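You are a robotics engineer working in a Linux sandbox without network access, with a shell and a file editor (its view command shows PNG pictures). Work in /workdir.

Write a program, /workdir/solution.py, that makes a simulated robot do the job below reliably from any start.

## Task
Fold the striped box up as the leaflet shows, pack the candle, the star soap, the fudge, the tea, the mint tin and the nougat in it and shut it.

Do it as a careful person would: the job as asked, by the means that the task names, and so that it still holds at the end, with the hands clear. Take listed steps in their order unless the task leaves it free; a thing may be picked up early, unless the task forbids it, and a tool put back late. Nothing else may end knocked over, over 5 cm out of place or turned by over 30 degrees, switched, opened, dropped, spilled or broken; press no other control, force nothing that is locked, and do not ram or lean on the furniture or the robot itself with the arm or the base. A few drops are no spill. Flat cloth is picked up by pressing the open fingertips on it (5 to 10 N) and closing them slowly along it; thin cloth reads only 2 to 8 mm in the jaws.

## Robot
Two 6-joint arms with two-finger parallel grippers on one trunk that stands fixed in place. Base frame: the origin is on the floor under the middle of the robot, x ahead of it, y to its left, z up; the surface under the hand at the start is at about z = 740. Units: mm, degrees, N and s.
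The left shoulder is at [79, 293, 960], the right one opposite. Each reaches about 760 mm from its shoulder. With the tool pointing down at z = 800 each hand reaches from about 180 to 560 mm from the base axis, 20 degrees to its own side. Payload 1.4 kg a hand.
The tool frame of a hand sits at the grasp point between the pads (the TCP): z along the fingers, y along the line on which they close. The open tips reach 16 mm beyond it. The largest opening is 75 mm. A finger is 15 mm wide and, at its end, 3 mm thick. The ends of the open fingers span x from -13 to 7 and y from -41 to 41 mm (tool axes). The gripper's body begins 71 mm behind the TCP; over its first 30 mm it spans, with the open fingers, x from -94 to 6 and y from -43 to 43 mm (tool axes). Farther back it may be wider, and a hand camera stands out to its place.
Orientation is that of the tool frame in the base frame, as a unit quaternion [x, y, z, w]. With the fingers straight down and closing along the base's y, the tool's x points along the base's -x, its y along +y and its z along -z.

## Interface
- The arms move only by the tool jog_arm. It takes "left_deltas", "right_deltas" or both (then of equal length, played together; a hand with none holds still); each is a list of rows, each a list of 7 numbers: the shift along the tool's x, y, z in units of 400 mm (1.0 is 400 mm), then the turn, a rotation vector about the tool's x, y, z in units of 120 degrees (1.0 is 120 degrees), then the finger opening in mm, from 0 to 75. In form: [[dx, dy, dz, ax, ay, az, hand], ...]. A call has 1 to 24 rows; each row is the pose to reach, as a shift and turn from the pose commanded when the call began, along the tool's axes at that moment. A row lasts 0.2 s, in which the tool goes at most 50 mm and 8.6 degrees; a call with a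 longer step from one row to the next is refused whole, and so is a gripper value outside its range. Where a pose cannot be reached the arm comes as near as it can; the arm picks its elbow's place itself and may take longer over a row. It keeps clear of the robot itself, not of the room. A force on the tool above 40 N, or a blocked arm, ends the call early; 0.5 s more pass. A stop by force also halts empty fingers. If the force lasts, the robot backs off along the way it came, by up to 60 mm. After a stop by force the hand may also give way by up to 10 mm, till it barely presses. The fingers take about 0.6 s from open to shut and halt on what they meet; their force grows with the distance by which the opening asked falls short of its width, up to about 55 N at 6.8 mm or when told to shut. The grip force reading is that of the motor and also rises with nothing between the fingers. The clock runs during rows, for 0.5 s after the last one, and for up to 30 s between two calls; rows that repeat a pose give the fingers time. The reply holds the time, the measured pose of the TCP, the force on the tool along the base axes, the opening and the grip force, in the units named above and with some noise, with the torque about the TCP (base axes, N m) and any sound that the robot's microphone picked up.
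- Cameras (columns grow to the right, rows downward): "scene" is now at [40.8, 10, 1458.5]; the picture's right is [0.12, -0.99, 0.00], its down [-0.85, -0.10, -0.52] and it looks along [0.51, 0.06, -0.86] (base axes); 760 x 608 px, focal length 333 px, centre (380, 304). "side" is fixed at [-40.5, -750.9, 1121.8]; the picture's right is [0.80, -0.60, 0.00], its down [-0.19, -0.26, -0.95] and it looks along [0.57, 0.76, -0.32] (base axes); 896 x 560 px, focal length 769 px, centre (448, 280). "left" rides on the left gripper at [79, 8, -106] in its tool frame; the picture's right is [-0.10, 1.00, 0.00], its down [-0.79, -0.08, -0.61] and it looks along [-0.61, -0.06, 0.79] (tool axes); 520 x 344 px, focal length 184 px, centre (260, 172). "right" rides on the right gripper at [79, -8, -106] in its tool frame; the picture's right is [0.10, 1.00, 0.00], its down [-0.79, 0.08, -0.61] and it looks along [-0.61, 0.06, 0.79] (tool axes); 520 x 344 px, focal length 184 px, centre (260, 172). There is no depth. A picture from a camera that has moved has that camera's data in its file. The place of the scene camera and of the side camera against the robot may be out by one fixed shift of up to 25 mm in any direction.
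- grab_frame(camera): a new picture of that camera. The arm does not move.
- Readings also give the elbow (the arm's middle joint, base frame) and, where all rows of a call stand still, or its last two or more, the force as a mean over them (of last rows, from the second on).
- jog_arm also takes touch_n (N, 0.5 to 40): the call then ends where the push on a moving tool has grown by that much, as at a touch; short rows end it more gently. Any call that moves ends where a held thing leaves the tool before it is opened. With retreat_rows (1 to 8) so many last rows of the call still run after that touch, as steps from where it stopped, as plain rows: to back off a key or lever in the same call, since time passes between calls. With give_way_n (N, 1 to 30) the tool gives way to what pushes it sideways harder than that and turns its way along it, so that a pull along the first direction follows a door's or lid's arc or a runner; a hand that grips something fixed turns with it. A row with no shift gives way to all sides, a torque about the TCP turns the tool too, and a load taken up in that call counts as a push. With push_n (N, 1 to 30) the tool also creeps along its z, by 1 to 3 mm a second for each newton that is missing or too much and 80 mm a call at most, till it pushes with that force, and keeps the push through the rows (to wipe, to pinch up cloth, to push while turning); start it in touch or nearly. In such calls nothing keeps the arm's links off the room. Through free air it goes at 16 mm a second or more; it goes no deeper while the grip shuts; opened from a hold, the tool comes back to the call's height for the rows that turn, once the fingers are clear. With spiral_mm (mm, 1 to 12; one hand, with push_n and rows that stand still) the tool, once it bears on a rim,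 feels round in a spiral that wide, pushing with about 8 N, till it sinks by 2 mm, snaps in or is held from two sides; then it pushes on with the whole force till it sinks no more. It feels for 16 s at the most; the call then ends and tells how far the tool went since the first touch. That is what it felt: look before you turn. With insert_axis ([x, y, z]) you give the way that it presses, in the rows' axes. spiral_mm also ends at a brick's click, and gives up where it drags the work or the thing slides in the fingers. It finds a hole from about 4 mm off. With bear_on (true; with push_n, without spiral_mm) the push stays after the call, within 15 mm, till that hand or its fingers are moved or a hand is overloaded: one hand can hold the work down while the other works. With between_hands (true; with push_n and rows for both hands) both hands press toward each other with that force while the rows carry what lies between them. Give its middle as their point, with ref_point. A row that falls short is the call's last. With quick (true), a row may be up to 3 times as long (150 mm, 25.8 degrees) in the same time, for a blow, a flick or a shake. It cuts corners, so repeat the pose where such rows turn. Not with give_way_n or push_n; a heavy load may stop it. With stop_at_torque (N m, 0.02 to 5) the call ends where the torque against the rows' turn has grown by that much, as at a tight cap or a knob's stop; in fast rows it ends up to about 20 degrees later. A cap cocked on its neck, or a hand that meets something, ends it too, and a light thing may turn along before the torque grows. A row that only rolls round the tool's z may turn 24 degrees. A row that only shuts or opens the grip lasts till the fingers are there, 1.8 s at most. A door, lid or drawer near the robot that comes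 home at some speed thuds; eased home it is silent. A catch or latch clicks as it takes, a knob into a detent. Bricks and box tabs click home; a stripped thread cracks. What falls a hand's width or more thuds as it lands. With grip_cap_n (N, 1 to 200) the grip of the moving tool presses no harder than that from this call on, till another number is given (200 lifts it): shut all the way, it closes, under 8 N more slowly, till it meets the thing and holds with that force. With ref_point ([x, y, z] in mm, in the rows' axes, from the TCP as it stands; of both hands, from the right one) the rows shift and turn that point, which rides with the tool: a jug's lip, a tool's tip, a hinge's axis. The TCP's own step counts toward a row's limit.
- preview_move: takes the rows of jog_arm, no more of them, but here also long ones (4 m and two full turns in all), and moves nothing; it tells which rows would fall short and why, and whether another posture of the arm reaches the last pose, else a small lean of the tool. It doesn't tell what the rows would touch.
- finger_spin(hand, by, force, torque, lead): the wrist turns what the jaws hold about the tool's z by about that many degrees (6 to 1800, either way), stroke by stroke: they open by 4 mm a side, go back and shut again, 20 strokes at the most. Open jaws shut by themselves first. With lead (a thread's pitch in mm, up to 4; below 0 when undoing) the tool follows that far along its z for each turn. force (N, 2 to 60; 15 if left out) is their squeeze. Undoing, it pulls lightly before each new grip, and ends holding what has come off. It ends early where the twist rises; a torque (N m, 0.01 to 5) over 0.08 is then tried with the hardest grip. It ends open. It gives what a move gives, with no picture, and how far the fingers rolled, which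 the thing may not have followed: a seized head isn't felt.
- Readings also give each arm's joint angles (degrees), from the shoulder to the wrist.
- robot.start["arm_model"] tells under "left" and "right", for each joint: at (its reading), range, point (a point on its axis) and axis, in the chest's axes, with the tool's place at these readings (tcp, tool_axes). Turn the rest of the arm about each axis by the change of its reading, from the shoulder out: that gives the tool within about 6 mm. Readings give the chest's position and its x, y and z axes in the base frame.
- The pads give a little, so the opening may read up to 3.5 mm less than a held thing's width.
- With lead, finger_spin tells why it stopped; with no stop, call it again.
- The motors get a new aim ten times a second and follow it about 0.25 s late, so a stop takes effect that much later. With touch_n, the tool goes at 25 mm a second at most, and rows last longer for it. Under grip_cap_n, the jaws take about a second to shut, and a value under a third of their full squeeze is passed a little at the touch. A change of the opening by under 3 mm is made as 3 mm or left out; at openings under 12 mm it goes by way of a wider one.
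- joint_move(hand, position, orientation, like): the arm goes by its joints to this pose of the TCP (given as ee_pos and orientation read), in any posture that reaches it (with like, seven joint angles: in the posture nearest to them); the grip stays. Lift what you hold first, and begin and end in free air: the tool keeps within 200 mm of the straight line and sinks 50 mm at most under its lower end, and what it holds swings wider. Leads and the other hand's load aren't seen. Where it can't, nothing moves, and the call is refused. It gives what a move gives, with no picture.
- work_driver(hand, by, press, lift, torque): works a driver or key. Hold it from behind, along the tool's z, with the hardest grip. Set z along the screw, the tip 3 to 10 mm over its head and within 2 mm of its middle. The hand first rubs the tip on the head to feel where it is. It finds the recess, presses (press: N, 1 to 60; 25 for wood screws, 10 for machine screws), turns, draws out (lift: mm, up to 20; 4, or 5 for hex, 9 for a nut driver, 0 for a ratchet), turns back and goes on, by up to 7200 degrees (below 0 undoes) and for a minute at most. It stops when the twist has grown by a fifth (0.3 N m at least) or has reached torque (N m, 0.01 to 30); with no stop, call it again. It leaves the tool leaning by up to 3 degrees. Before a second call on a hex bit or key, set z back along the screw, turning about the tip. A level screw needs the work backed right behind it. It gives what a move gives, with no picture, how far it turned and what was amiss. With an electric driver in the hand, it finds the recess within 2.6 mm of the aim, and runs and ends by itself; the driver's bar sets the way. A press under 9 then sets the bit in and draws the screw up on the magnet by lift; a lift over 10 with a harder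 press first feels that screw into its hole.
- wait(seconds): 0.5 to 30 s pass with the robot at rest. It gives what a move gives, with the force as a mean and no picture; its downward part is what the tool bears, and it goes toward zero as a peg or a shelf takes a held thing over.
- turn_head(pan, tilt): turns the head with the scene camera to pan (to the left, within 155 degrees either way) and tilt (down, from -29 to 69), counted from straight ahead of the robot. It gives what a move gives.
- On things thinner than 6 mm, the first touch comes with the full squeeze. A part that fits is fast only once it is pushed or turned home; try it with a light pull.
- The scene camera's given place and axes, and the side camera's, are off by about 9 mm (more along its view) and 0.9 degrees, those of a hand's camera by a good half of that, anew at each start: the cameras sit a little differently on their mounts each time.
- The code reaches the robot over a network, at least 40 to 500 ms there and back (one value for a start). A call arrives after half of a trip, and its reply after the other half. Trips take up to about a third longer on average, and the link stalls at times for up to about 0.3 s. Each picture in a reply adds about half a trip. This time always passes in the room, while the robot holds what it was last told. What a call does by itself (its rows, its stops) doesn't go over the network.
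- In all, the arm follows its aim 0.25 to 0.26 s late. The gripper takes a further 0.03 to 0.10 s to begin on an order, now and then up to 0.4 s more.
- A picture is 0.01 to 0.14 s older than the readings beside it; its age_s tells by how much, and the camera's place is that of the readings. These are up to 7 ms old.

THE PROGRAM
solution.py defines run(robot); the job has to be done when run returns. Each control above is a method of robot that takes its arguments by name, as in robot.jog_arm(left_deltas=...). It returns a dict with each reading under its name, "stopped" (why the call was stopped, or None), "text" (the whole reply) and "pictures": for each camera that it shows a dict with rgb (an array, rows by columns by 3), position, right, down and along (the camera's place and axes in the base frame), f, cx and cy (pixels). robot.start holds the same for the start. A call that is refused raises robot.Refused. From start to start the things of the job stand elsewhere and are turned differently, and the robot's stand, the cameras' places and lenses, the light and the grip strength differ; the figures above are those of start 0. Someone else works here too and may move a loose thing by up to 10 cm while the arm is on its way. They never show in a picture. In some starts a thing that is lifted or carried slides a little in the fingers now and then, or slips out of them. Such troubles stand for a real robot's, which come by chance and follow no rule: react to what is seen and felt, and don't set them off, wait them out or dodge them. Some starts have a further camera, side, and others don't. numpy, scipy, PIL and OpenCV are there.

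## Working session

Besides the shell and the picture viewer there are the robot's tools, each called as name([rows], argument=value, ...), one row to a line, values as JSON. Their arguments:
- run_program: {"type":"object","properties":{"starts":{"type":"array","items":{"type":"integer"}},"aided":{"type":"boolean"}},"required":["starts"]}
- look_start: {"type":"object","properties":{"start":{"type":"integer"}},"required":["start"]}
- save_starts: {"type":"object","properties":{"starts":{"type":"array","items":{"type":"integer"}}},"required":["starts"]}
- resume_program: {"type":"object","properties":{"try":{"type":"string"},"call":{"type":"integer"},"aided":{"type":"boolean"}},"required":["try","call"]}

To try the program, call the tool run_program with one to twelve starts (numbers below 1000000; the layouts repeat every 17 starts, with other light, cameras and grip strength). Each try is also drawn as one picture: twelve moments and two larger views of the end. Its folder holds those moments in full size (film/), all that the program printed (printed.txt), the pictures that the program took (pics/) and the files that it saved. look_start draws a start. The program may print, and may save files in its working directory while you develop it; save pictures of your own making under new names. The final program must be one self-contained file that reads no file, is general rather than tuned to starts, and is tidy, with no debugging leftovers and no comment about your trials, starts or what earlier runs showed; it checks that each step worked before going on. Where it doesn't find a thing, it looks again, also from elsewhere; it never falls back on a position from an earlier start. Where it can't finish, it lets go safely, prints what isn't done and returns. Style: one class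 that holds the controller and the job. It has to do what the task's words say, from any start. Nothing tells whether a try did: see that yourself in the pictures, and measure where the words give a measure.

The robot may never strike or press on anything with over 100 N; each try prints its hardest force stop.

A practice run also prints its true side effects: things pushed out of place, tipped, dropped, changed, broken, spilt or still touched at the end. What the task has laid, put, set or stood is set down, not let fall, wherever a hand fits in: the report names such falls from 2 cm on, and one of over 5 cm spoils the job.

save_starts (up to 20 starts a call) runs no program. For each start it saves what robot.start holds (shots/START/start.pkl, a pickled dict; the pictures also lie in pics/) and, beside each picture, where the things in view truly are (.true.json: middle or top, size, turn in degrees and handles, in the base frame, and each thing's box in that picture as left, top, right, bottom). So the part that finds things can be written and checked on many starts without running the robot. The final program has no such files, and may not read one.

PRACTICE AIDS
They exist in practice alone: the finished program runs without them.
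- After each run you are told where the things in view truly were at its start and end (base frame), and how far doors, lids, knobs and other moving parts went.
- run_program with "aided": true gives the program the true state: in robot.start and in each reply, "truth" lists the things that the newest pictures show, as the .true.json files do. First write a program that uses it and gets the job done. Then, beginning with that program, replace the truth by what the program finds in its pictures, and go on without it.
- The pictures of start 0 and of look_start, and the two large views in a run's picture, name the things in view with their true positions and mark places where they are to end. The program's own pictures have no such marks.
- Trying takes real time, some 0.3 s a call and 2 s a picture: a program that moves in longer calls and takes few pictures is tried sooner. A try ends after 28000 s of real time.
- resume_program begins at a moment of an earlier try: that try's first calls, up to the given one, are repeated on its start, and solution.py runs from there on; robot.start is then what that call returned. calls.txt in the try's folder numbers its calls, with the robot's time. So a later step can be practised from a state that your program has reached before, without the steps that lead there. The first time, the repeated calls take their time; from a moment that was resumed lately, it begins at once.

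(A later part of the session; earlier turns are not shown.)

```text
truly, parts that move: striped box right front ear turns from 90 (shut) to 0 (open) degrees: -0 at the start, -18.4 to 152.3 on the way, 89.6 at the end; striped box right side turns from 90 (shut) to 0 (open) degrees: 0 at the start, 0 to 149.1 on the way, 89.4 at the end; striped box front wall turns from 90 (shut) to 0 (open) degrees: -0.1 at the start, -0.8 to 90.5 on the way, 89.5 at the end; striped box wall top turns from 90 (shut) to 0 (open) degrees: 0 at the start, -2.3 to 97.4 on the way, 92.6 at the end; striped box inner wall turns from 90 (shut) to 0 (open) degrees: 0 at the start, -0.1 to 128.1 on the way, 86.6 at the end; striped box right back ear turns from 90 (shut) to 0 (open) degrees: 0 at the start, -18.8 to 152.4 on the way, 89.5 at the end; striped box back wall turns from 90 (shut) to 0 (open) degrees: 0 at the start, -1.1 to 90.5 on the way, 87.7 at the end; striped box left front ear turns from 90 (shut) to 0 (open) degrees: -0 at the start, -13 to 152.2 on the way, 89.6 at the end
Next: prepare the work
Next: raise the sides
Next: set the sides upright
Next: bend the inner wall
Next: fold the near front ear
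Next: fold the far front ear
Next: raise the front wall
Next: roll and lock the inner wall
Next: fold the far back ear
Next: fold the near back ear
Next: raise the back wall
Next: crease the near wing
Next: crease the far wing
Next: crease the flap
Next: set the box down
Next: pack the candle
Next: pack the star soap
Next: pack the fudge
Next: pack the tea
Next: pack the mint tin
Next: pack the nougat
Next: check that all is packed
Next: shut the lid
Next: take the hands away
The box is folded, packed and shut.

start 153: the program ran to its end; ended at 2004 s after 834 calls; force stops 2, the hardest at 40 N; side effects: none; picture: runs/105_start153/film.png
truly, at the start (base frame, mm): striped box middle [513.0, -133.0, 741.0], turned 169.0 degrees; candle middle [398.0, 155.0, 760.0], turned 40.0 degrees; striped box inside top [513.0, -134.0, 742.0], turned 169.0 degrees; star soap middle [454.0, 198.0, 758.0], turned 27.0 degrees; fudge middle [445.0, 90.0, 760.0], turned 123.0 degrees; tea middle [502.0, 131.0, 760.0], turned 42.0 degrees; mint tin middle [491.0, 26.0, 760.0], turned 24.0 degrees; nougat middle [548.0, 66.0, 760.0], turned 130.0 degrees; striped box right side middle [398.0, -111.0, 741.0], turned to 0.0 degrees (shut 90.0, open 0.0); striped box right front ear middle [417.0, -16.0, 741.0], turned to -0.0 degrees (shut 90.0, open 0.0); striped box right back ear middle [381.0, -204.0, 741.0], turned to 0.0 degrees (shut 90.0, open 0.0); treats board middle [473.0, 111.0, 746.0], turned 36.0 degrees; striped box right lid wing middle [371.0, -301.0, 741.0], turned to 0.0 degrees (shut 90.0, open 0.0); striped box front wall middle [532.0, -39.0, 741.0], turned to -0.0 degrees (shut 90.0, open 0.0); striped box back wall middle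 [495.0, -227.0, 741.0], turned to 0.0 degrees (shut 90.0, open 0.0); striped box wall top middle [537.0, -11.0, 741.0], turned to -0.0 degrees (shut 90.0, open 0.0)
truly, at the end (base frame, mm): striped box middle [338.0, -55.0, 741.0], turned -168.0 degrees; candle middle [382.0, -70.0, 752.0], turned 13.0 degrees; striped box inside top [338.0, -56.0, 742.0], turned -168.0 degrees; star soap middle [301.0, -92.0, 751.0], turned -27.0 degrees; fudge middle [343.0, -89.0, 751.0], turned 100.0 degrees; tea middle [375.0, -23.0, 752.0], turned 12.0 degrees; mint tin middle [292.0, -39.0, 751.0], turned 7.0 degrees; nougat middle [334.0, -30.0, 751.0], turned 102.0 degrees; striped box wall top middle [324.0, 11.0, 793.0], turned to 82.8 degrees (shut 90.0, open 0.0); treats board middle [467.0, 116.0, 744.0], turned 33.0 degrees; striped box front wall middle [324.0, 13.0, 767.0], turned to 89.5 degrees (shut 90.0, open 0.0); striped box left front ear middle [384.0, 23.0, 766.0], turned to 89.6 degrees (shut 90.0, open 0.0); striped box lid flap middle [326.0, 5.0, 772.0], turned to 88.1 degrees (shut 90.0, open 0.0); striped box inner wall middle [325.0, 8.0, 768.0], turned to 96.3 degrees (shut 90.0, open 0.0); striped box right front ear middle [264.0, -2.0, 767.0], turned to 89.6 degrees (shut 90.0, open 0.0); striped box lid middle [339.0, -61.0, 794.0], turned to 91.7 degrees (shut 90.0, open 0.0)
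truly, parts that move: striped box right side turns from 90 (shut) to 0 (open) degrees: 0 at the start, 0 to 145 on the way, 89.4 at the end; striped box right front ear turns from 90 (shut) to 0 (open) degrees: -0 at the start, -10 to 151.7 on the way, 89.6 at the end; striped box right back ear turns from 90 (shut) to 0 (open) degrees: 0 at the start, -9.1 to 151.9 on the way, 89.5 at the end; striped box right lid wing turns from 90 (shut) to 0 (open) degrees: 0 at the start, -0.2 to 160.7 on the way, 91.9 at the end; striped box front wall turns from 90 (shut) to 0 (open) degrees: -0 at the start, -2.3 to 90.5 on the way, 89.5 at the end; striped box back wall turns from 90 (shut) to 0 (open) degrees: 0 at the start, -1.7 to 90.5 on the way, 87.7 at the end; striped box wall top turns from 90 (shut) to 0 (open) degrees: -0 at the start, -1.5 to 92.9 on the way, 82.8 at the end; striped box lid flap turns from 90 (shut) to 0 (open) degrees: -0 at the start, -19.2 to 135.7 on the way, 88.1 at the end
Next: prepare the work
Trouble: stopped in row 4 (right hand): the force on the tool passed its limit at 40 N (the readings are from after the stop); the commanded pose is now the measured one
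Next: raise the sides
Trouble: the right hand can't reach [ 535. -252.  864.]
Next: set the sides upright
Next: bend the inner wall
Next: fold the near front ear
Next: fold the far front ear
Next: raise the front wall
Next: roll and lock the inner wall
Trouble: right hand out of reach, approached as far as the arm can: row 1 (row 1: the arm would meet the other arm; short by 5.0 mm and 1.0 degrees)
Next: fold the far back ear
Next: fold the near back ear
Next: raise the back wall
Next: crease the near wing
Next: crease the far wing
Next: crease the flap
Next: set the box down
Trouble: there is no place for the box where the hands can work on it
Trouble: there is no place for the box where the hands can work on it
Trouble: there is no place for the box where the hands can work on it
Trouble: there is no place for the box where the hands can work on it
Next: pack the candle
Next: pack the star soap
Next: pack the fudge
Next: pack the tea
Next: pack the mint tin
Next: pack the nougat
Next: check that all is packed
Next: shut the lid
Next: take the hands away
The box is folded, packed and shut.

start 154: the program ran to its end; ended at 1164 s after 604 calls; force stops 1, the hardest at 40 N; side effects: none; picture: runs/105_start154/film.png
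truly, at the start (base frame, mm): striped box middle [318.0, -116.0, 741.0], turned -157.0 degrees; candle middle [378.0, 150.0, 759.0], turned 99.0 degrees; striped box inside top [319.0, -117.0, 742.0], turned -157.0 degrees; star soap middle [370.0, 220.0, 758.0], turned 86.0 degrees; fudge middle [458.0, 157.0, 758.0], turned -178.0 degrees; tea middle [452.0, 227.0, 759.0], turned 101.0 degrees; mint tin middle [538.0, 164.0, 758.0], turned 83.0 degrees; nougat middle [531.0, 234.0, 758.0], turned -171.0 degrees; striped box front wall middle [281.0, -27.0, 741.0], turned to -0.0 degrees (shut 90.0, open 0.0); striped box left side middle [426.0, -70.0, 741.0], turned to -0.0 degrees (shut 90.0, open 0.0); striped box wall top middle [270.0, -1.0, 741.0], turned to -0.0 degrees (shut 90.0, open 0.0); striped box left front ear middle [388.0, 19.0, 741.0], turned to -0.0 degrees (shut 90.0, open 0.0); striped box back wall middle [355.0, -204.0, 741.0], turned to -0.0 degrees (shut 90.0, open 0.0); striped box inner wall middle [259.0, 24.0, 741.0], turned to -0.0 degrees (shut 90.0, open 0.0); treats board middle [455.0, 192.0, 744.0], turned 95.0 degrees; striped box right side middle [210.0, -161.0, 741.0], turned to -0.0 degrees (shut 90.0, open 0.0)
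truly, at the end (base frame, mm): striped box middle [399.0, -85.0, 741.0], turned 163.0 degrees; candle middle [433.0, -120.0, 752.0], turned 47.0 degrees; striped box inside top [399.0, -87.0, 742.0], turned 163.0 degrees; star soap middle [348.0, -97.0, 751.0], turned 19.0 degrees; fudge middle [388.0, -119.0, 751.0], turned 73.0 degrees; tea middle [446.0, -72.0, 752.0], turned 73.0 degrees; mint tin middle [365.0, -47.0, 751.0], turned 25.0 degrees; nougat middle [404.0, -59.0, 751.0], turned 74.0 degrees; treats board middle [455.0, 192.0, 744.0], turned 95.0 degrees; striped box right front ear middle [360.0, -3.0, 767.0], turned to 89.6 degrees (shut 90.0, open 0.0); striped box wall top middle [419.0, -21.0, 793.0], turned to 92.3 degrees (shut 90.0, open 0.0); striped box front wall middle [420.0, -19.0, 767.0], turned to 89.5 degrees (shut 90.0, open 0.0); striped box inner wall middle [418.0, -24.0, 767.0], turned to 86.9 degrees (shut 90.0, open 0.0); striped box lid flap middle [417.0, -27.0, 769.0], turned to 86.9 degrees (shut 90.0, open 0.0); striped box right side middle [312.0, -59.0, 767.0], turned to 89.4 degrees (shut 90.0, open 0.0); striped box right lid wing middle [315.0, -62.0, 772.0], turned to 90.2 degrees (shut 90.0, open 0.0)
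truly, parts that move: striped box front wall turns from 90 (shut) to 0 (open) degrees: -0 at the start, -1.9 to 90.5 on the way, 89.5 at the end; striped box left side turns from 90 (shut) to 0 (open) degrees: -0 at the start, -0 to 144 on the way, 89.4 at the end; striped box wall top turns from 90 (shut) to 0 (open) degrees: -0 at the start, -1.4 to 96.3 on the way, 92.3 at the end; striped box left front ear turns from 90 (shut) to 0 (open) degrees: -0 at the start, -6.9 to 152.9 on the way, 89.6 at the end; striped box back wall turns from 90 (shut) to 0 (open) degrees: -0 at the start, -1 to 90.5 on the way, 87.7 at the end; striped box inner wall turns from 90 (shut) to 0 (open) degrees: -0 at the start, -0.1 to 130.5 on the way, 86.9 at the end; striped box right side turns from 90 (shut) to 0 (open) degrees: -0 at the start, -0 to 149.5 on the way, 89.4 at the end; striped box left back ear turns from 90 (shut) to 0 (open) degrees: 0 at the start, -7.2 to 152.8 on the way, 89.5 at the end
Next: prepare the work
Next: raise the sides
Next: set the sides upright
Next: bend the inner wall
Next: fold the near front ear
Next: fold the far front ear
Next: raise the front wall
Next: roll and lock the inner wall
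Next: fold the far back ear
Next: fold the near back ear
Next: raise the back wall
Next: crease the near wing
Next: crease the far wing
Next: crease the flap
Next: set the box down
Next: pack the candle
Next: pack the star soap
Next: pack the fudge
Next: pack the tea
Next: pack the mint tin
Next: pack the nougat
Next: check that all is packed
Next: shut the lid
Next: take the hands away
The box is folded, packed and shut.

start 155: the program ran to its end; ended at 1207 s after 619 calls; force stops 1, the hardest at 40 N; side effects: none; picture: runs/105_start155/film.png
truly, at the start (base frame, mm): striped box middle [506.0, -108.0, 741.0], turned 166.0 degrees; candle middle [463.0, 82.0, 761.0], turned 158.0 degrees; striped box inside top [506.0, -109.0, 742.0], turned 166.0 degrees; star soap middle [399.0, 111.0, 760.0], turned 145.0 degrees; fudge middle [498.0, 153.0, 760.0], turned -119.0 degrees; tea middle [435.0, 184.0, 760.0], turned 160.0 degrees; mint tin middle [533.0, 225.0, 759.0], turned 142.0 degrees; nougat middle [471.0, 256.0, 758.0], turned -112.0 degrees; striped box right side middle [393.0, -80.0, 741.0], turned to 0.0 degrees (shut 90.0, open 0.0); striped box right back ear middle [370.0, -172.0, 741.0], turned to 0.0 degrees (shut 90.0, open 0.0); treats board middle [467.0, 169.0, 746.0], turned 154.0 degrees; striped box right front ear middle [416.0, 14.0, 741.0], turned to 0.1 degrees (shut 90.0, open 0.0); striped box right lid wing middle [356.0, -268.0, 741.0], turned to 0.0 degrees (shut 90.0, open 0.0); striped box back wall middle [483.0, -201.0, 741.0], turned to 0.0 degrees (shut 90.0, open 0.0); striped box front wall middle [530.0, -15.0, 741.0], turned to -0.1 degrees (shut 90.0, open 0.0); striped box wall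 top middle [536.0, 12.0, 741.0], turned to -0.0 degrees (shut 90.0, open 0.0)
truly, at the end (base frame, mm): striped box middle [401.0, -82.0, 741.0], turned 168.0 degrees; candle middle [436.0, -119.0, 752.0], turned 103.0 degrees; striped box inside top [401.0, -83.0, 742.0], turned 168.0 degrees; star soap middle [347.0, -104.0, 751.0], turned 95.0 degrees; fudge middle [389.0, -116.0, 751.0], turned -102.0 degrees; tea middle [445.0, -65.0, 752.0], turned 78.0 degrees; mint tin middle [362.0, -46.0, 751.0], turned 71.0 degrees; nougat middle [402.0, -55.0, 751.0], turned -101.0 degrees; treats board middle [467.0, 169.0, 744.0], turned 154.0 degrees; striped box right front ear middle [354.0, -3.0, 767.0], turned to 89.6 degrees (shut 90.0, open 0.0); striped box wall top middle [415.0, -16.0, 793.0], turned to 91.4 degrees (shut 90.0, open 0.0); striped box front wall middle [416.0, -13.0, 767.0], turned to 89.5 degrees (shut 90.0, open 0.0); striped box inner wall middle [415.0, -18.0, 767.0], turned to 87.8 degrees (shut 90.0, open 0.0); striped box lid flap middle [414.0, -22.0, 770.0], turned to 87.0 degrees (shut 90.0, open 0.0); striped box right side middle [312.0, -63.0, 767.0], turned to 89.4 degrees (shut 90.0, open 0.0); striped box right lid wing middle [315.0, -66.0, 772.0], turned to 88.9 degrees (shut 90.0, open 0.0)
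truly, parts that move: striped box right side turns from 90 (shut) to 0 (open) degrees: 0 at the start, 0 to 151.4 on the way, 89.4 at the end; striped box right back ear turns from 90 (shut) to 0 (open) degrees: 0 at the start, -25.4 to 151.6 on the way, 89.5 at the end; striped box right front ear turns from 90 (shut) to 0 (open) degrees: 0.1 at the start, -25 to 153 on the way, 89.6 at the end; striped box right lid wing turns from 90 (shut) to 0 (open) degrees: 0 at the start, -0.2 to 157.6 on the way, 88.9 at the end; striped box back wall turns from 90 (shut) to 0 (open) degrees: 0 at the start, -1 to 90.5 on the way, 87.7 at the end; striped box front wall turns from 90 (shut) to 0 (open) degrees: -0.1 at the start, -2.7 to 90.5 on the way, 89.5 at the end; striped box wall top turns from 90 (shut) to 0 (open) degrees: -0 at the start, -0.8 to 95.9 on the way, 91.4 at the end; striped box lid flap turns from 90 (shut) to 0 (open) degrees: -0 at the start, -17.9 to 135.3 on the way, 87 at the end
Next: prepare the work
Next: raise the sides
Next: set the sides upright
Next: bend the inner wall
Next: fold the near front ear
Next: fold the far front ear
Next: raise the front wall
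Next: roll and lock the inner wall
Next: fold the far back ear
Next: fold the near back ear
Next: raise the back wall
Next: crease the near wing
Next: crease the far wing
Next: crease the flap
Next: set the box down
Next: pack the candle
Next: pack the star soap
Next: pack the fudge
Next: pack the tea
Next: pack the mint tin
Next: pack the nougat
Next: check that all is packed
Next: shut the lid
Next: take the hands away
The box is folded, packed and shut.

start 156: the program ran to its end; ended at 1179 s after 613 calls; force stops 2, the hardest at 40 N; side effects: none; picture: runs/105_start156/film.png
truly, at the start (base frame, mm): striped box middle [464.0, -308.0, 741.0], turned 26.0 degrees; candle middle [490.0, 141.0, 759.0], turned -90.0 degrees; striped box inside top [463.0, -306.0, 742.0], turned 26.0 degrees; star soap middle [488.0, 71.0, 758.0], turned -103.0 degrees; fudge middle [410.0, 147.0, 758.0], turned -7.0 degrees; tea middle [406.0, 77.0, 759.0], turned -88.0 degrees; mint tin middle [331.0, 152.0, 758.0], turned -106.0 degrees; nougat middle [326.0, 83.0, 758.0], turned 0.0 degrees; striped box back wall middle [422.0, -222.0, 741.0], turned to -0.0 degrees (shut 90.0, open 0.0); striped box lid middle [381.0, -139.0, 741.0], turned to 0.0 degrees (shut 90.0, open 0.0); striped box left back ear middle [317.0, -274.0, 741.0], turned to 0.0 degrees (shut 90.0, open 0.0); striped box left lid wing middle [283.0, -183.0, 741.0], turned to 0.0 degrees (shut 90.0, open 0.0); striped box left side middle [359.0, -359.0, 741.0], turned to -0.0 degrees (shut 90.0, open 0.0); striped box right back ear middle [527.0, -171.0, 741.0], turned to 0.0 degrees (shut 90.0, open 0.0); striped box right lid wing middle [476.0, -89.0, 741.0],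 turned to 0.0 degrees (shut 90.0, open 0.0); striped box lid flap middle [342.0, -60.0, 741.0], turned to 0.0 degrees (shut 90.0, open 0.0)
truly, at the end (base frame, mm): striped box middle [390.0, -82.0, 741.0], turned -177.0 degrees; candle middle [432.0, -109.0, 752.0], turned -138.0 degrees; striped box inside top [390.0, -83.0, 742.0], turned -177.0 degrees; star soap middle [345.0, -117.0, 751.0], turned -106.0 degrees; fudge middle [389.0, -119.0, 751.0], turned -87.0 degrees; tea middle [429.0, -59.0, 752.0], turned -87.0 degrees; mint tin middle [343.0, -59.0, 751.0], turned -144.0 degrees; nougat middle [386.0, -54.0, 751.0], turned -87.0 degrees; treats board middle [408.0, 112.0, 744.0], turned -94.0 degrees; striped box wall top middle [387.0, -14.0, 793.0], turned to 83.9 degrees (shut 90.0, open 0.0); striped box right front ear middle [325.0, -18.0, 767.0], turned to 89.6 degrees (shut 90.0, open 0.0); striped box front wall middle [387.0, -12.0, 767.0], turned to 89.5 degrees (shut 90.0, open 0.0); striped box inner wall middle [387.0, -17.0, 768.0], turned to 95.2 degrees (shut 90.0, open 0.0); striped box lid flap middle [387.0, -21.0, 772.0], turned to 88.0 degrees (shut 90.0, open 0.0); striped box left front ear middle [449.0, -12.0, 767.0], turned to 89.6 degrees (shut 90.0, open 0.0); striped box right lid wing middle [303.0, -88.0, 774.0], turned to 90.5 degrees (shut 90.0, open 0.0)
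truly, parts that move: striped box back wall turns from 90 (shut) to 0 (open) degrees: -0 at the start, -1.2 to 90.5 on the way, 87.7 at the end; striped box lid turns from 90 (shut) to 0 (open) degrees: 0 at the start, -3.3 to 92.2 on the way, 91.8 at the end; striped box left back ear turns from 90 (shut) to 0 (open) degrees: 0 at the start, -13.2 to 153.2 on the way, 89.5 at the end; striped box left lid wing turns from 90 (shut) to 0 (open) degrees: 0 at the start, 0 to 159.1 on the way, 89.7 at the end; striped box left side turns from 90 (shut) to 0 (open) degrees: -0 at the start, -0 to 147 on the way, 89.4 at the end; striped box right back ear turns from 90 (shut) to 0 (open) degrees: 0 at the start, -8.9 to 153.2 on the way, 89.5 at the end; striped box right lid wing turns from 90 (shut) to 0 (open) degrees: 0 at the start, -0.8 to 160.6 on the way, 90.5 at the end; striped box lid flap turns from 90 (shut) to 0 (open) degrees: 0 at the start, -8.8 to 136.3 on the way, 88 at the end
Next: prepare the work
Next: raise the sides
Next: set the sides upright
Next: bend the inner wall
Next: fold the near front ear
Next: fold the far front ear
Next: raise the front wall
Next: roll and lock the inner wall
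Next: fold the far back ear
Next: fold the near back ear
Next: raise the back wall
Next: crease the near wing
Next: crease the far wing
Next: crease the flap
Next: set the box down
Next: pack the candle
Next: pack the star soap
Next: pack the fudge
Next: pack the tea
Next: pack the mint tin
Next: pack the nougat
Next: check that all is packed
Next: shut the lid
Next: take the hands away
The box is folded, packed and shut.

start 157: the program ran to its end; ended at 1371 s after 600 calls; force stops 0; side effects: none; picture: runs/105_start157/film.png
truly, at the start (base frame, mm): striped box middle [337.0, -166.0, 741.0], turned -174.0 degrees; candle middle [334.0, 123.0, 759.0], turned 177.0 degrees; striped box inside top [337.0, -167.0, 742.0], turned -174.0 degrees; star soap middle [264.0, 130.0, 758.0], turned 164.0 degrees; fudge middle [344.0, 203.0, 758.0], turned -100.0 degrees; tea middle [274.0, 211.0, 759.0], turned 179.0 degrees; mint tin middle [353.0, 282.0, 758.0], turned 161.0 degrees; nougat middle [284.0, 291.0, 758.0], turned -93.0 degrees; striped box inner wall middle [320.0, -15.0, 741.0], turned to -0.0 degrees (shut 90.0, open 0.0); striped box wall top middle [323.0, -42.0, 741.0], turned to -0.0 degrees (shut 90.0, open 0.0); striped box front wall middle [326.0, -71.0, 741.0], turned to -0.0 degrees (shut 90.0, open 0.0); striped box right front ear middle [210.0, -82.0, 741.0], turned to -0.0 degrees (shut 90.0, open 0.0); striped box right side middle [220.0, -178.0, 741.0], turned to -0.0 degrees (shut 90.0, open 0.0); striped box left front ear middle [442.0, -57.0, 741.0], turned to -0.0 degrees (shut 90.0, open 0.0); treats board middle [309.0, 207.0, 744.0], turned 173.0 degrees; striped box left side middle [453.0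, -153.0, 741.0], turned to -0.0 degrees (shut 90.0, open 0.0)
truly, at the end (base frame, mm): striped box middle [380.0, -46.0, 741.0], turned 170.0 degrees; candle middle [417.0, -84.0, 752.0], turned 132.0 degrees; striped box inside top [380.0, -47.0, 742.0], turned 170.0 degrees; star soap middle [328.0, -72.0, 751.0], turned 169.0 degrees; fudge middle [371.0, -83.0, 751.0], turned -101.0 degrees; tea middle [425.0, -29.0, 752.0], turned 170.0 degrees; mint tin middle [342.0, -11.0, 751.0], turned 96.0 degrees; nougat middle [381.0, -21.0, 751.0], turned -100.0 degrees; treats board middle [309.0, 207.0, 744.0], turned 173.0 degrees; striped box right front ear middle [331.0, 31.0, 767.0], turned to 89.6 degrees (shut 90.0, open 0.0); striped box wall top middle [392.0, 21.0, 793.0], turned to 84.1 degrees (shut 90.0, open 0.0); striped box front wall middle [392.0, 23.0, 767.0], turned to 89.5 degrees (shut 90.0, open 0.0); striped box inner wall middle [391.0, 18.0, 768.0], turned to 95.1 degrees (shut 90.0, open 0.0); striped box lid flap middle [391.0, 14.0, 771.0], turned to 87.5 degrees (shut 90.0, open 0.0); striped box right lid wing middle [294.0, -33.0, 773.0], turned to 91.5 degrees (shut 90.0, open 0.0); striped box right side middle [290.0, -30.0, 767.0], turned to 89.4 degrees (shut 90.0, open 0.0)
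truly, parts that move: striped box inner wall turns from 90 (shut) to 0 (open) degrees: -0 at the start, -0.1 to 128.3 on the way, 95.1 at the end; striped box wall top turns from 90 (shut) to 0 (open) degrees: -0 at the start, -1.5 to 89.6 on the way, 84.1 at the end; striped box front wall turns from 90 (shut) to 0 (open) degrees: -0 at the start, -0.3 to 90.5 on the way, 89.5 at the end; striped box right front ear turns from 90 (shut) to 0 (open) degrees: -0 at the start, -22 to 152.6 on the way, 89.6 at the end; striped box right side turns from 90 (shut) to 0 (open) degrees: -0 at the start, -0 to 150.2 on the way, 89.4 at the end; striped box left front ear turns from 90 (shut) to 0 (open) degrees: -0 at the start, -10 to 152.8 on the way, 89.6 at the end; striped box left side turns from 90 (shut) to 0 (open) degrees: -0 at the start, -0 to 145.6 on the way, 89.3 at the end; striped box lid flap turns from 90 (shut) to 0 (open) degrees: 0 at the start, -19 to 136.6 on the way, 87.5 at the end
Next: prepare the work
Next: raise the sides
Next: set the sides upright
Next: bend the inner wall
Next: fold the near front ear
Next: fold the far front ear
Next: raise the front wall
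Next: roll and lock the inner wall
Next: fold the far back ear
Next: fold the near back ear
Next: raise the back wall
Next: crease the near wing
Next: crease the far wing
Next: crease the flap
Next: set the box down
Next: pack the candle
Next: pack the star soap
Next: pack the fudge
Trouble: the fudge isn't between the fingers
Next: pack the tea
Next: pack the mint tin
Next: pack the nougat
Next: check that all is packed
Next: shut the lid
Next: take the hands away
The box is folded, packed and shut.

start 158: the program ran to its end; ended at 1289 s after 638 calls; force stops 2, the hardest at 40 N; side effects: none; picture: runs/105_start158/film.png
truly, at the start (base frame, mm): striped box middle [468.0, -316.0, 741.0], turned -153.0 degrees; candle middle [493.0, 128.0, 759.0], turned 71.0 degrees; striped box inside top [468.0, -317.0, 742.0], turned -153.0 degrees; star soap middle [518.0, 194.0, 758.0], turned 58.0 degrees; fudge middle [567.0, 98.0, 758.0], turned 154.0 degrees; tea middle [594.0, 162.0, 759.0], turned 73.0 degrees; mint tin middle [641.0, 67.0, 758.0], turned 55.0 degrees; nougat middle [668.0, 131.0, 758.0], turned 161.0 degrees; striped box inner wall middle [398.0, -181.0, 741.0], turned to 0.0 degrees (shut 90.0, open 0.0); striped box wall top middle [411.0, -206.0, 741.0], turned to -0.0 degrees (shut 90.0, open 0.0); striped box front wall middle [424.0, -231.0, 741.0], turned to -0.0 degrees (shut 90.0, open 0.0); striped box right front ear middle [320.0, -284.0, 741.0], turned to -0.0 degrees (shut 90.0, open 0.0); treats board middle [581.0, 130.0, 744.0], turned 67.0 degrees; striped box left front ear middle [528.0, -177.0, 741.0], turned to -0.0 degrees (shut 90.0, open 0.0); striped box right side middle [364.0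, -370.0, 741.0], turned to -0.0 degrees (shut 90.0, open 0.0); striped box left side middle [572.0, -263.0, 741.0], turned to -0.0 degrees (shut 90.0, open 0.0)
truly, at the end (base frame, mm): striped box middle [418.0, -28.0, 741.0], turned 174.0 degrees; candle middle [455.0, -58.0, 752.0], turned 17.0 degrees; striped box inside top [418.0, -29.0, 742.0], turned 174.0 degrees; star soap middle [367.0, -56.0, 751.0], turned 30.0 degrees; fudge middle [411.0, -62.0, 751.0], turned 84.0 degrees; tea middle [461.0, -10.0, 752.0], turned -4.0 degrees; mint tin middle [374.0, 0.0, 751.0], turned -2.0 degrees; nougat middle [417.0, -7.0, 751.0], turned 84.0 degrees; striped box right front ear middle [363.0, 45.0, 767.0], turned to 89.6 degrees (shut 90.0, open 0.0); striped box wall top middle [425.0, 39.0, 793.0], turned to 91.9 degrees (shut 90.0, open 0.0); striped box front wall middle [425.0, 42.0, 767.0], turned to 89.5 degrees (shut 90.0, open 0.0); striped box inner wall middle [424.0, 37.0, 767.0], turned to 87.3 degrees (shut 90.0, open 0.0); striped box lid flap middle [424.0, 33.0, 769.0], turned to 86.7 degrees (shut 90.0, open 0.0); striped box right lid wing middle [331.0, -22.0, 772.0], turned to 90.3 degrees (shut 90.0, open 0.0); striped box right side middle [327.0, -19.0, 767.0], turned to 89.5 degrees (shut 90.0, open 0.0); striped box left front ear middle [486.0, 33.0, 767.0], turned to 89.6 degrees (shut 90.0, open 0.0)
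truly, parts that move: striped box inner wall turns from 90 (shut) to 0 (open) degrees: 0 at the start, -0.1 to 127.3 on the way, 87.3 at the end; striped box wall top turns from 90 (shut) to 0 (open) degrees: -0 at the start, -0.9 to 96.8 on the way, 91.9 at the end; striped box front wall turns from 90 (shut) to 0 (open) degrees: -0 at the start, -1.8 to 90.5 on the way, 89.5 at the end; striped box right front ear turns from 90 (shut) to 0 (open) degrees: -0 at the start, -13.2 to 150.6 on the way, 89.6 at the end; striped box left front ear turns from 90 (shut) to 0 (open) degrees: -0 at the start, -14.7 to 153.2 on the way, 89.6 at the end; striped box right side turns from 90 (shut) to 0 (open) degrees: -0 at the start, -0 to 147.1 on the way, 89.5 at the end; striped box left side turns from 90 (shut) to 0 (open) degrees: -0 at the start, -0 to 147.9 on the way, 89.5 at the end; striped box right back ear turns from 90 (shut) to 0 (open) degrees: 0 at the start, -13.5 to 151.2 on the way, 89.5 at the end
Next: prepare the work
Next: raise the sides
Next: set the sides upright
Next: bend the inner wall
Next: fold the near front ear
Next: fold the far front ear
Next: raise the front wall
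Next: roll and lock the inner wall
Next: fold the far back ear
Next: fold the near back ear
Next: raise the back wall
Next: crease the near wing
Next: crease the far wing
Next: crease the flap
Next: set the box down
Next: pack the candle
Next: pack the star soap
Next: pack the fudge
Next: pack the tea
Next: pack the mint tin
Next: pack the nougat
Next: check that all is packed
Next: shut the lid
Next: take the hands away
The box is folded, packed and shut.

start 159: the program ran to its end; ended at 1186 s after 628 calls; force stops 0; side effects: none; picture: runs/105_start159/film.png
truly, at the start (base frame, mm): striped box middle [351.0, -184.0, 741.0], turned -153.0 degrees; candle middle [536.0, 56.0, 759.0], turned -154.0 degrees; striped box inside top [351.0, -185.0, 742.0], turned -153.0 degrees; star soap middle [471.0, 28.0, 758.0], turned -167.0 degrees; fudge middle [505.0, 130.0, 758.0], turned -71.0 degrees; tea middle [441.0, 104.0, 759.0], turned -152.0 degrees; mint tin middle [475.0, 204.0, 758.0], turned -170.0 degrees; nougat middle [410.0, 178.0, 758.0], turned -64.0 degrees; treats board middle [473.0, 117.0, 744.0], turned -158.0 degrees; striped box front wall middle [307.0, -99.0, 741.0], turned to -0.0 degrees (shut 90.0, open 0.0); striped box wall top middle [294.0, -73.0, 741.0], turned to -0.0 degrees (shut 90.0, open 0.0); striped box right front ear middle [203.0, -152.0, 741.0], turned to -0.0 degrees (shut 90.0, open 0.0); striped box inner wall middle [281.0, -49.0, 741.0], turned to -0.0 degrees (shut 90.0, open 0.0); striped box right side middle [247.0, -238.0, 741.0], turned to 0.0 degrees (shut 90.0, open 0.0); striped box left front ear middle [410.0, -44.0, 741.0], turned to -0.0 degrees (shut 90.0, open 0.0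); striped box back wall middle [395.0, -269.0, 741.0], turned to -0.0 degrees (shut 90.0, open 0.0)
truly, at the end (base frame, mm): striped box middle [360.0, -115.0, 741.0], turned -178.0 degrees; candle middle [404.0, -144.0, 752.0], turned 163.0 degrees; striped box inside top [360.0, -117.0, 742.0], turned -178.0 degrees; star soap middle [317.0, -153.0, 751.0], turned -178.0 degrees; fudge middle [361.0, -154.0, 751.0], turned -87.0 degrees; tea middle [401.0, -91.0, 752.0], turned -177.0 degrees; mint tin middle [315.0, -93.0, 751.0], turned 148.0 degrees; nougat middle [357.0, -91.0, 751.0], turned -87.0 degrees; treats board middle [473.0, 117.0, 744.0], turned -158.0 degrees; striped box wall top middle [358.0, -48.0, 793.0], turned to 91.5 degrees (shut 90.0, open 0.0); striped box right back ear middle [299.0, -185.0, 767.0], turned to 89.5 degrees (shut 90.0, open 0.0); striped box front wall middle [357.0, -46.0, 767.0], turned to 89.5 degrees (shut 90.0, open 0.0); striped box back wall middle [363.0, -186.0, 767.0], turned to 87.7 degrees (shut 90.0, open 0.0); striped box inner wall middle [358.0, -51.0, 767.0], turned to 87.7 degrees (shut 90.0, open 0.0); striped box lid flap middle [358.0, -54.0, 772.0], turned to 88.1 degrees (shut 90.0, open 0.0); striped box left front ear middle [420.0, -46.0, 767.0], turned to 89.6 degrees (shut 90.0, open 0.0)
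truly, parts that move: striped box front wall turns from 90 (shut) to 0 (open) degrees: -0 at the start, -0.3 to 90.5 on the way, 89.5 at the end; striped box wall top turns from 90 (shut) to 0 (open) degrees: -0 at the start, -0.6 to 96.4 on the way, 91.5 at the end; striped box right front ear turns from 90 (shut) to 0 (open) degrees: -0 at the start, -20.4 to 152.7 on the way, 89.6 at the end; striped box inner wall turns from 90 (shut) to 0 (open) degrees: -0 at the start, -0 to 127.8 on the way, 87.7 at the end; striped box right side turns from 90 (shut) to 0 (open) degrees: 0 at the start, 0 to 149.7 on the way, 89.4 at the end; striped box left front ear turns from 90 (shut) to 0 (open) degrees: -0 at the start, -14.8 to 153 on the way, 89.6 at the end; striped box back wall turns from 90 (shut) to 0 (open) degrees: -0 at the start, -1.4 to 90.5 on the way, 87.7 at the end; striped box left side turns from 90 (shut) to 0 (open) degrees: -0 at the start, -0 to 147.9 on the way, 89.4 at the end
Next: prepare the work
Next: raise the sides
Next: set the sides upright
Next: bend the inner wall
Next: fold the near front ear
Next: fold the far front ear
Next: raise the front wall
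Next: roll and lock the inner wall
Next: fold the far back ear
Next: fold the near back ear
Next: raise the back wall
Next: crease the near wing
Next: crease the far wing
Next: crease the flap
Next: set the box down
Next: pack the candle
Next: pack the star soap
Next: pack the fudge
Next: pack the tea
Next: pack the mint tin
Next: pack the nougat
Next: check that all is packed
Next: shut the lid
Next: take the hands away
The box is folded, packed and shut.

start 160: the program ran to its end; ended at 1222 s after 621 calls; force stops 0; side effects: none; picture: runs/105_start160/film.png
truly, at the start (base frame, mm): striped box middle [445.0, -248.0, 741.0], turned 142.0 degrees; candle middle [501.0, 60.0, 759.0], turned -128.0 degrees; striped box inside top [444.0, -249.0, 742.0], turned 142.0 degrees; star soap middle [456.0, 6.0, 758.0], turned -141.0 degrees; fudge middle [441.0, 113.0, 758.0], turned -45.0 degrees; tea middle [395.0, 61.0, 759.0], turned -126.0 degrees; mint tin middle [382.0, 166.0, 758.0], turned -144.0 degrees; nougat middle [335.0, 114.0, 758.0], turned -38.0 degrees; striped box right side middle [352.0, -176.0, 741.0], turned to 0.0 degrees (shut 90.0, open 0.0); striped box right back ear middle [295.0, -252.0, 741.0], turned to 0.0 degrees (shut 90.0, open 0.0); striped box right front ear middle [412.0, -100.0, 741.0], turned to -0.0 degrees (shut 90.0, open 0.0); striped box back wall middle [386.0, -324.0, 741.0], turned to -0.0 degrees (shut 90.0, open 0.0); striped box front wall middle [503.0, -172.0, 741.0], turned to -0.0 degrees (shut 90.0, open 0.0); treats board middle [418.0, 87.0, 744.0], turned -132.0 degrees; striped box wall top middle [521.0, -150.0, 741.0], turned to -0.0 degrees (shut 90.0, open 0.0);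 striped box right lid wing middle [243.0, -334.0, 741.0], turned to 0.0 degrees (shut 90.0, open 0.0)
truly, at the end (base frame, mm): striped box middle [360.0, -128.0, 741.0], turned -177.0 degrees; candle middle [403.0, -159.0, 752.0], turned -167.0 degrees; striped box inside top [360.0, -129.0, 742.0], turned -177.0 degrees; star soap middle [317.0, -168.0, 751.0], turned -180.0 degrees; fudge middle [361.0, -169.0, 751.0], turned -86.0 degrees; tea middle [400.0, -105.0, 752.0], turned -176.0 degrees; mint tin middle [314.0, -109.0, 751.0], turned 175.0 degrees; nougat middle [356.0, -105.0, 751.0], turned -87.0 degrees; treats board middle [418.0, 87.0, 744.0], turned -132.0 degrees; striped box right back ear middle [300.0, -199.0, 767.0], turned to 89.5 degrees (shut 90.0, open 0.0); striped box back wall middle [363.0, -199.0, 767.0], turned to 87.7 degrees (shut 90.0, open 0.0); striped box wall top middle [356.0, -61.0, 793.0], turned to 90.6 degrees (shut 90.0, open 0.0); striped box left back ear middle [427.0, -192.0, 767.0], turned to 89.5 degrees (shut 90.0, open 0.0); striped box right front ear middle [294.0, -64.0, 767.0], turned to 89.6 degrees (shut 90.0, open 0.0); striped box front wall middle [356.0, -59.0, 767.0], turned to 89.5 degrees (shut 90.0, open 0.0); striped box inner wall middle [356.0, -64.0, 767.0], turned to 88.6 degrees (shut 90.0, open 0.0)
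truly, parts that move: striped box right side turns from 90 (shut) to 0 (open) degrees: 0 at the start, 0 to 140.1 on the way, 89.5 at the end; striped box right back ear turns from 90 (shut) to 0 (open) degrees: 0 at the start, -3 to 152.1 on the way, 89.5 at the end; striped box right front ear turns from 90 (shut) to 0 (open) degrees: -0 at the start, -10.1 to 141.5 on the way, 89.6 at the end; striped box back wall turns from 90 (shut) to 0 (open) degrees: -0 at the start, -0.6 to 90.5 on the way, 87.7 at the end; striped box front wall turns from 90 (shut) to 0 (open) degrees: -0 at the start, -0.6 to 91.1 on the way, 89.5 at the end; striped box wall top turns from 90 (shut) to 0 (open) degrees: -0 at the start, -1.2 to 96.3 on the way, 90.6 at the end; striped box right lid wing turns from 90 (shut) to 0 (open) degrees: 0 at the start, 0 to 157.2 on the way, 88.4 at the end; striped box inner wall turns from 90 (shut) to 0 (open) degrees: -0 at the start, -0.1 to 126.8 on the way, 88.6 at the end
Next: prepare the work
Next: raise the sides
Next: set the sides upright
Next: bend the inner wall
Next: fold the near front ear
Next: fold the far front ear
Next: raise the front wall
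Next: roll and lock the inner wall
Next: fold the far back ear
Next: fold the near back ear
Next: raise the back wall
Next: crease the near wing
Next: crease the far wing
Next: crease the flap
Next: set the box down
Next: pack the candle
Next: pack the star soap
Next: pack the fudge
Next: pack the tea
Next: pack the mint tin
Next: pack the nougat
Next: check that all is packed
Next: shut the lid
Next: take the hands away
The box is folded, packed and shut.

start 161: the program ran to its end; ended at 1178 s after 606 calls; force stops 1, the hardest at 40 N; side effects: none; picture: runs/105_start161/film.png
truly, at the start (base frame, mm): striped box middle [539.0, -227.0, 741.0], turned 149.0 degrees; candle middle [500.0, 64.0, 759.0], turned -147.0 degrees; striped box inside top [539.0, -228.0, 742.0], turned 149.0 degrees; star soap middle [439.0, 28.0, 758.0], turned -160.0 degrees; fudge middle [462.0, 134.0, 758.0], turned -64.0 degrees; tea middle [400.0, 100.0, 759.0], turned -145.0 degrees; mint tin middle [423.0, 204.0, 758.0], turned -163.0 degrees; nougat middle [362.0, 170.0, 758.0], turned -57.0 degrees; treats board middle [431.0, 117.0, 744.0], turned -151.0 degrees; striped box right side middle [439.0, -167.0, 741.0], turned to -0.0 degrees (shut 90.0, open 0.0); striped box right back ear middle [390.0, -248.0, 741.0], turned to 0.0 degrees (shut 90.0, open 0.0); striped box right front ear middle [489.0, -84.0, 741.0], turned to -0.0 degrees (shut 90.0, open 0.0); striped box right lid wing middle [349.0, -336.0, 741.0], turned to 0.0 degrees (shut 90.0, open 0.0); striped box back wall middle [490.0, -309.0, 741.0], turned to -0.0 degrees (shut 90.0, open 0.0); striped box front wall middle [589.0, -145.0, 741.0], turned to -0.0 degrees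 (shut 90.0, open 0.0); striped box lid middle [442.0, -388.0, 741.0], turned to 0.0 degrees (shut 90.0, open 0.0)
truly, at the end (base frame, mm): striped box middle [384.0, -126.0, 741.0], turned -178.0 degrees; candle middle [426.0, -154.0, 752.0], turned 171.0 degrees; striped box inside top [384.0, -128.0, 742.0], turned -178.0 degrees; star soap middle [339.0, -164.0, 751.0], turned -179.0 degrees; fudge middle [383.0, -163.0, 751.0], turned -88.0 degrees; tea middle [425.0, -102.0, 752.0], turned -177.0 degrees; mint tin middle [338.0, -104.0, 751.0], turned 151.0 degrees; nougat middle [381.0, -103.0, 751.0], turned -88.0 degrees; treats board middle [431.0, 117.0, 744.0], turned -151.0 degrees; striped box wall top middle [382.0, -59.0, 793.0], turned to 92.7 degrees (shut 90.0, open 0.0); striped box right front ear middle [320.0, -61.0, 767.0], turned to 89.6 degrees (shut 90.0, open 0.0); striped box right back ear middle [323.0, -196.0, 767.0], turned to 89.5 degrees (shut 90.0, open 0.0); striped box front wall middle [382.0, -57.0, 767.0], turned to 89.5 degrees (shut 90.0, open 0.0); striped box inner wall middle [382.0, -62.0, 767.0], turned to 86.5 degrees (shut 90.0, open 0.0); striped box lid flap middle [382.0, -65.0, 772.0], turned to 87.9 degrees (shut 90.0, open 0.0); striped box back wall middle [387.0, -197.0, 767.0], turned to 87.7 degrees (shut 90.0, open 0.0)
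truly, parts that move: striped box right side turns from 90 (shut) to 0 (open) degrees: -0 at the start, -0 to 146.1 on the way, 89.4 at the end; striped box right back ear turns from 90 (shut) to 0 (open) degrees: 0 at the start, -11.4 to 152.6 on the way, 89.5 at the end; striped box right front ear turns from 90 (shut) to 0 (open) degrees: -0 at the start, -11.1 to 152.3 on the way, 89.6 at the end; striped box right lid wing turns from 90 (shut) to 0 (open) degrees: 0 at the start, 0 to 155.4 on the way, 88 at the end; striped box back wall turns from 90 (shut) to 0 (open) degrees: -0 at the start, -1.5 to 90.5 on the way, 87.7 at the end; striped box front wall turns from 90 (shut) to 0 (open) degrees: -0 at the start, -0.5 to 90.5 on the way, 89.5 at the end; striped box lid turns from 90 (shut) to 0 (open) degrees: 0 at the start, -1.8 to 92.2 on the way, 91.9 at the end; striped box lid flap turns from 90 (shut) to 0 (open) degrees: 0 at the start, -18.2 to 136 on the way, 87.9 at the end
Next: prepare the work
Next: raise the sides
Next: set the sides upright
Next: bend the inner wall
Next: fold the near front ear
Next: fold the far front ear
Next: raise the front wall
Next: roll and lock the inner wall
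Next: fold the far back ear
Next: fold the near back ear
Next: raise the back wall
Next: crease the near wing
Next: crease the far wing
Next: crease the flap
Next: set the box down
Next: pack the candle
Next: pack the star soap
Next: pack the fudge
Next: pack the tea
Trouble: stopped in row 5 (left hand): the held thing left the tool; the commanded pose is now the measured one
Next: pack the mint tin
Next: pack the nougat
Next: check that all is packed
Next: shut the lid
Next: take the hands away
The box is folded, packed and shut.
```

```bash
cd /workdir; python dev/ends.py 105; cmp solution.py /tmp/solution_104.py && echo same; ls runs/105_start151/pics | grep png | tail -32 | tr '\n' ' '; ls runs/105_start151/film; sed -n '/^LID_STATES/,+3p' dev/lid.py; sed -n '/def shut_lid/,$p' dev/lid.py
```

```text
same
662_scene.png 663_scene.png 665_left.png 670_scene.png 674_left.png 676_scene.png 677_scene.png 679_left.png 684_scene.png 688_left.png 690_scene.png 691_scene.png 693_left.png 695_left.png 700_scene.png 704_left.png 706_scene.png 707_scene.png 709_left.png 714_scene.png 718_left.png 720_scene.png 721_scene.png 722_scene.png 730_right.png 748_scene.png 750_right.png 758_scene.png 760_right.png 762_scene.png 780_scene.png 782_right.png 00_0s.png
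01_83s.png
02_350s.png
03_664s.png
04_986s.png
05_1079s.png
06_1128s.png
07_1170s.png
08_1206s.png
09_1232s.png
10_1341s.png
11_1410s.png
LID_STATES = [dict(back=back, lid=lid, flap=flap) for back, lid, flap in ((20, 2, 76), (45, 18, 72), (25, 50, 70), (55, 50, 70), (82, 52, 70), (90, 90, 88))]


class Lid(Fold):
    def shut_lid(self):
        """The right hand brings the lid over, the left one keeps the box in place and then steers the flap in."""
        self.find_box()
        if self.is_shut():
            return
        self.bring(self.shut_needs())
        stages = self.lid_course()
        path, widths = [self.lid_pose(*stage) for stage in stages], [stage[-1] for stage in stages]
        self.approach("left", self.guide_pose(-80, 35), grip=0)
        self.go("left", [self.guide_pose(-80, 35), self.guide_pose(-63, 35)], step=20)
        self.swing("right", self.box @ pose([0, 45, 40]) @ path[0], grip=0)
        self.go("right", [pose(35 * V) @ path[0], path[0]], step=20, grip_cap_n=200)
        self.go("right", path[1:], grip=widths[1:], step=12, rest=1)
        self.rep("lid over")
        if np.linalg.norm(self.tip("right") - apply(self.goal["right"], TIP)) > 15:
            raise Trouble("the lid is blocked")
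        self.angles.update(back=90, lid=65)
        self.go("left", [self.guide_pose(-100, 40), self.guide_pose(-100, 90)], step=20)
        self.go("left", [self.guide_pose(-62, 92), self.guide_pose(-45, 88)], step=6, rest=1)
        self.rep("guiding", "left")
        self.both(dict(left=[self.guide_pose(*spot) for spot in np.linspace((-45, 88), (-49, 70), 6)],
                       right=[self.lid_pose(*stage) for stage in np.linspace(stages[-1], (90, 77, 68, 25, 75), 6)]))
        self.rep("entered", "left")
        self.go("left", self.guide_pose(-100, 75), step=15)
        home = np.linspace((90, 77, 68, 25, 75), (90, 90, 70, 14, 75), 6)
        self.go("right", [self.lid_pose(*stage) for stage in home], force=-UP * 6, rest=3)
        self.rep("down")
        self.let_up("right", 110)
        self.angles.update(LID_STATES[-1])
        self.find_box(LID_STATES)
        self.rep("shut")
        if not self.is_shut():
            raise Trouble("the lid isn't shut")

    def is_shut(self):
        return self.angles["back"] > 72 and self.angles["back"] + self.angles["lid"] > 168
```

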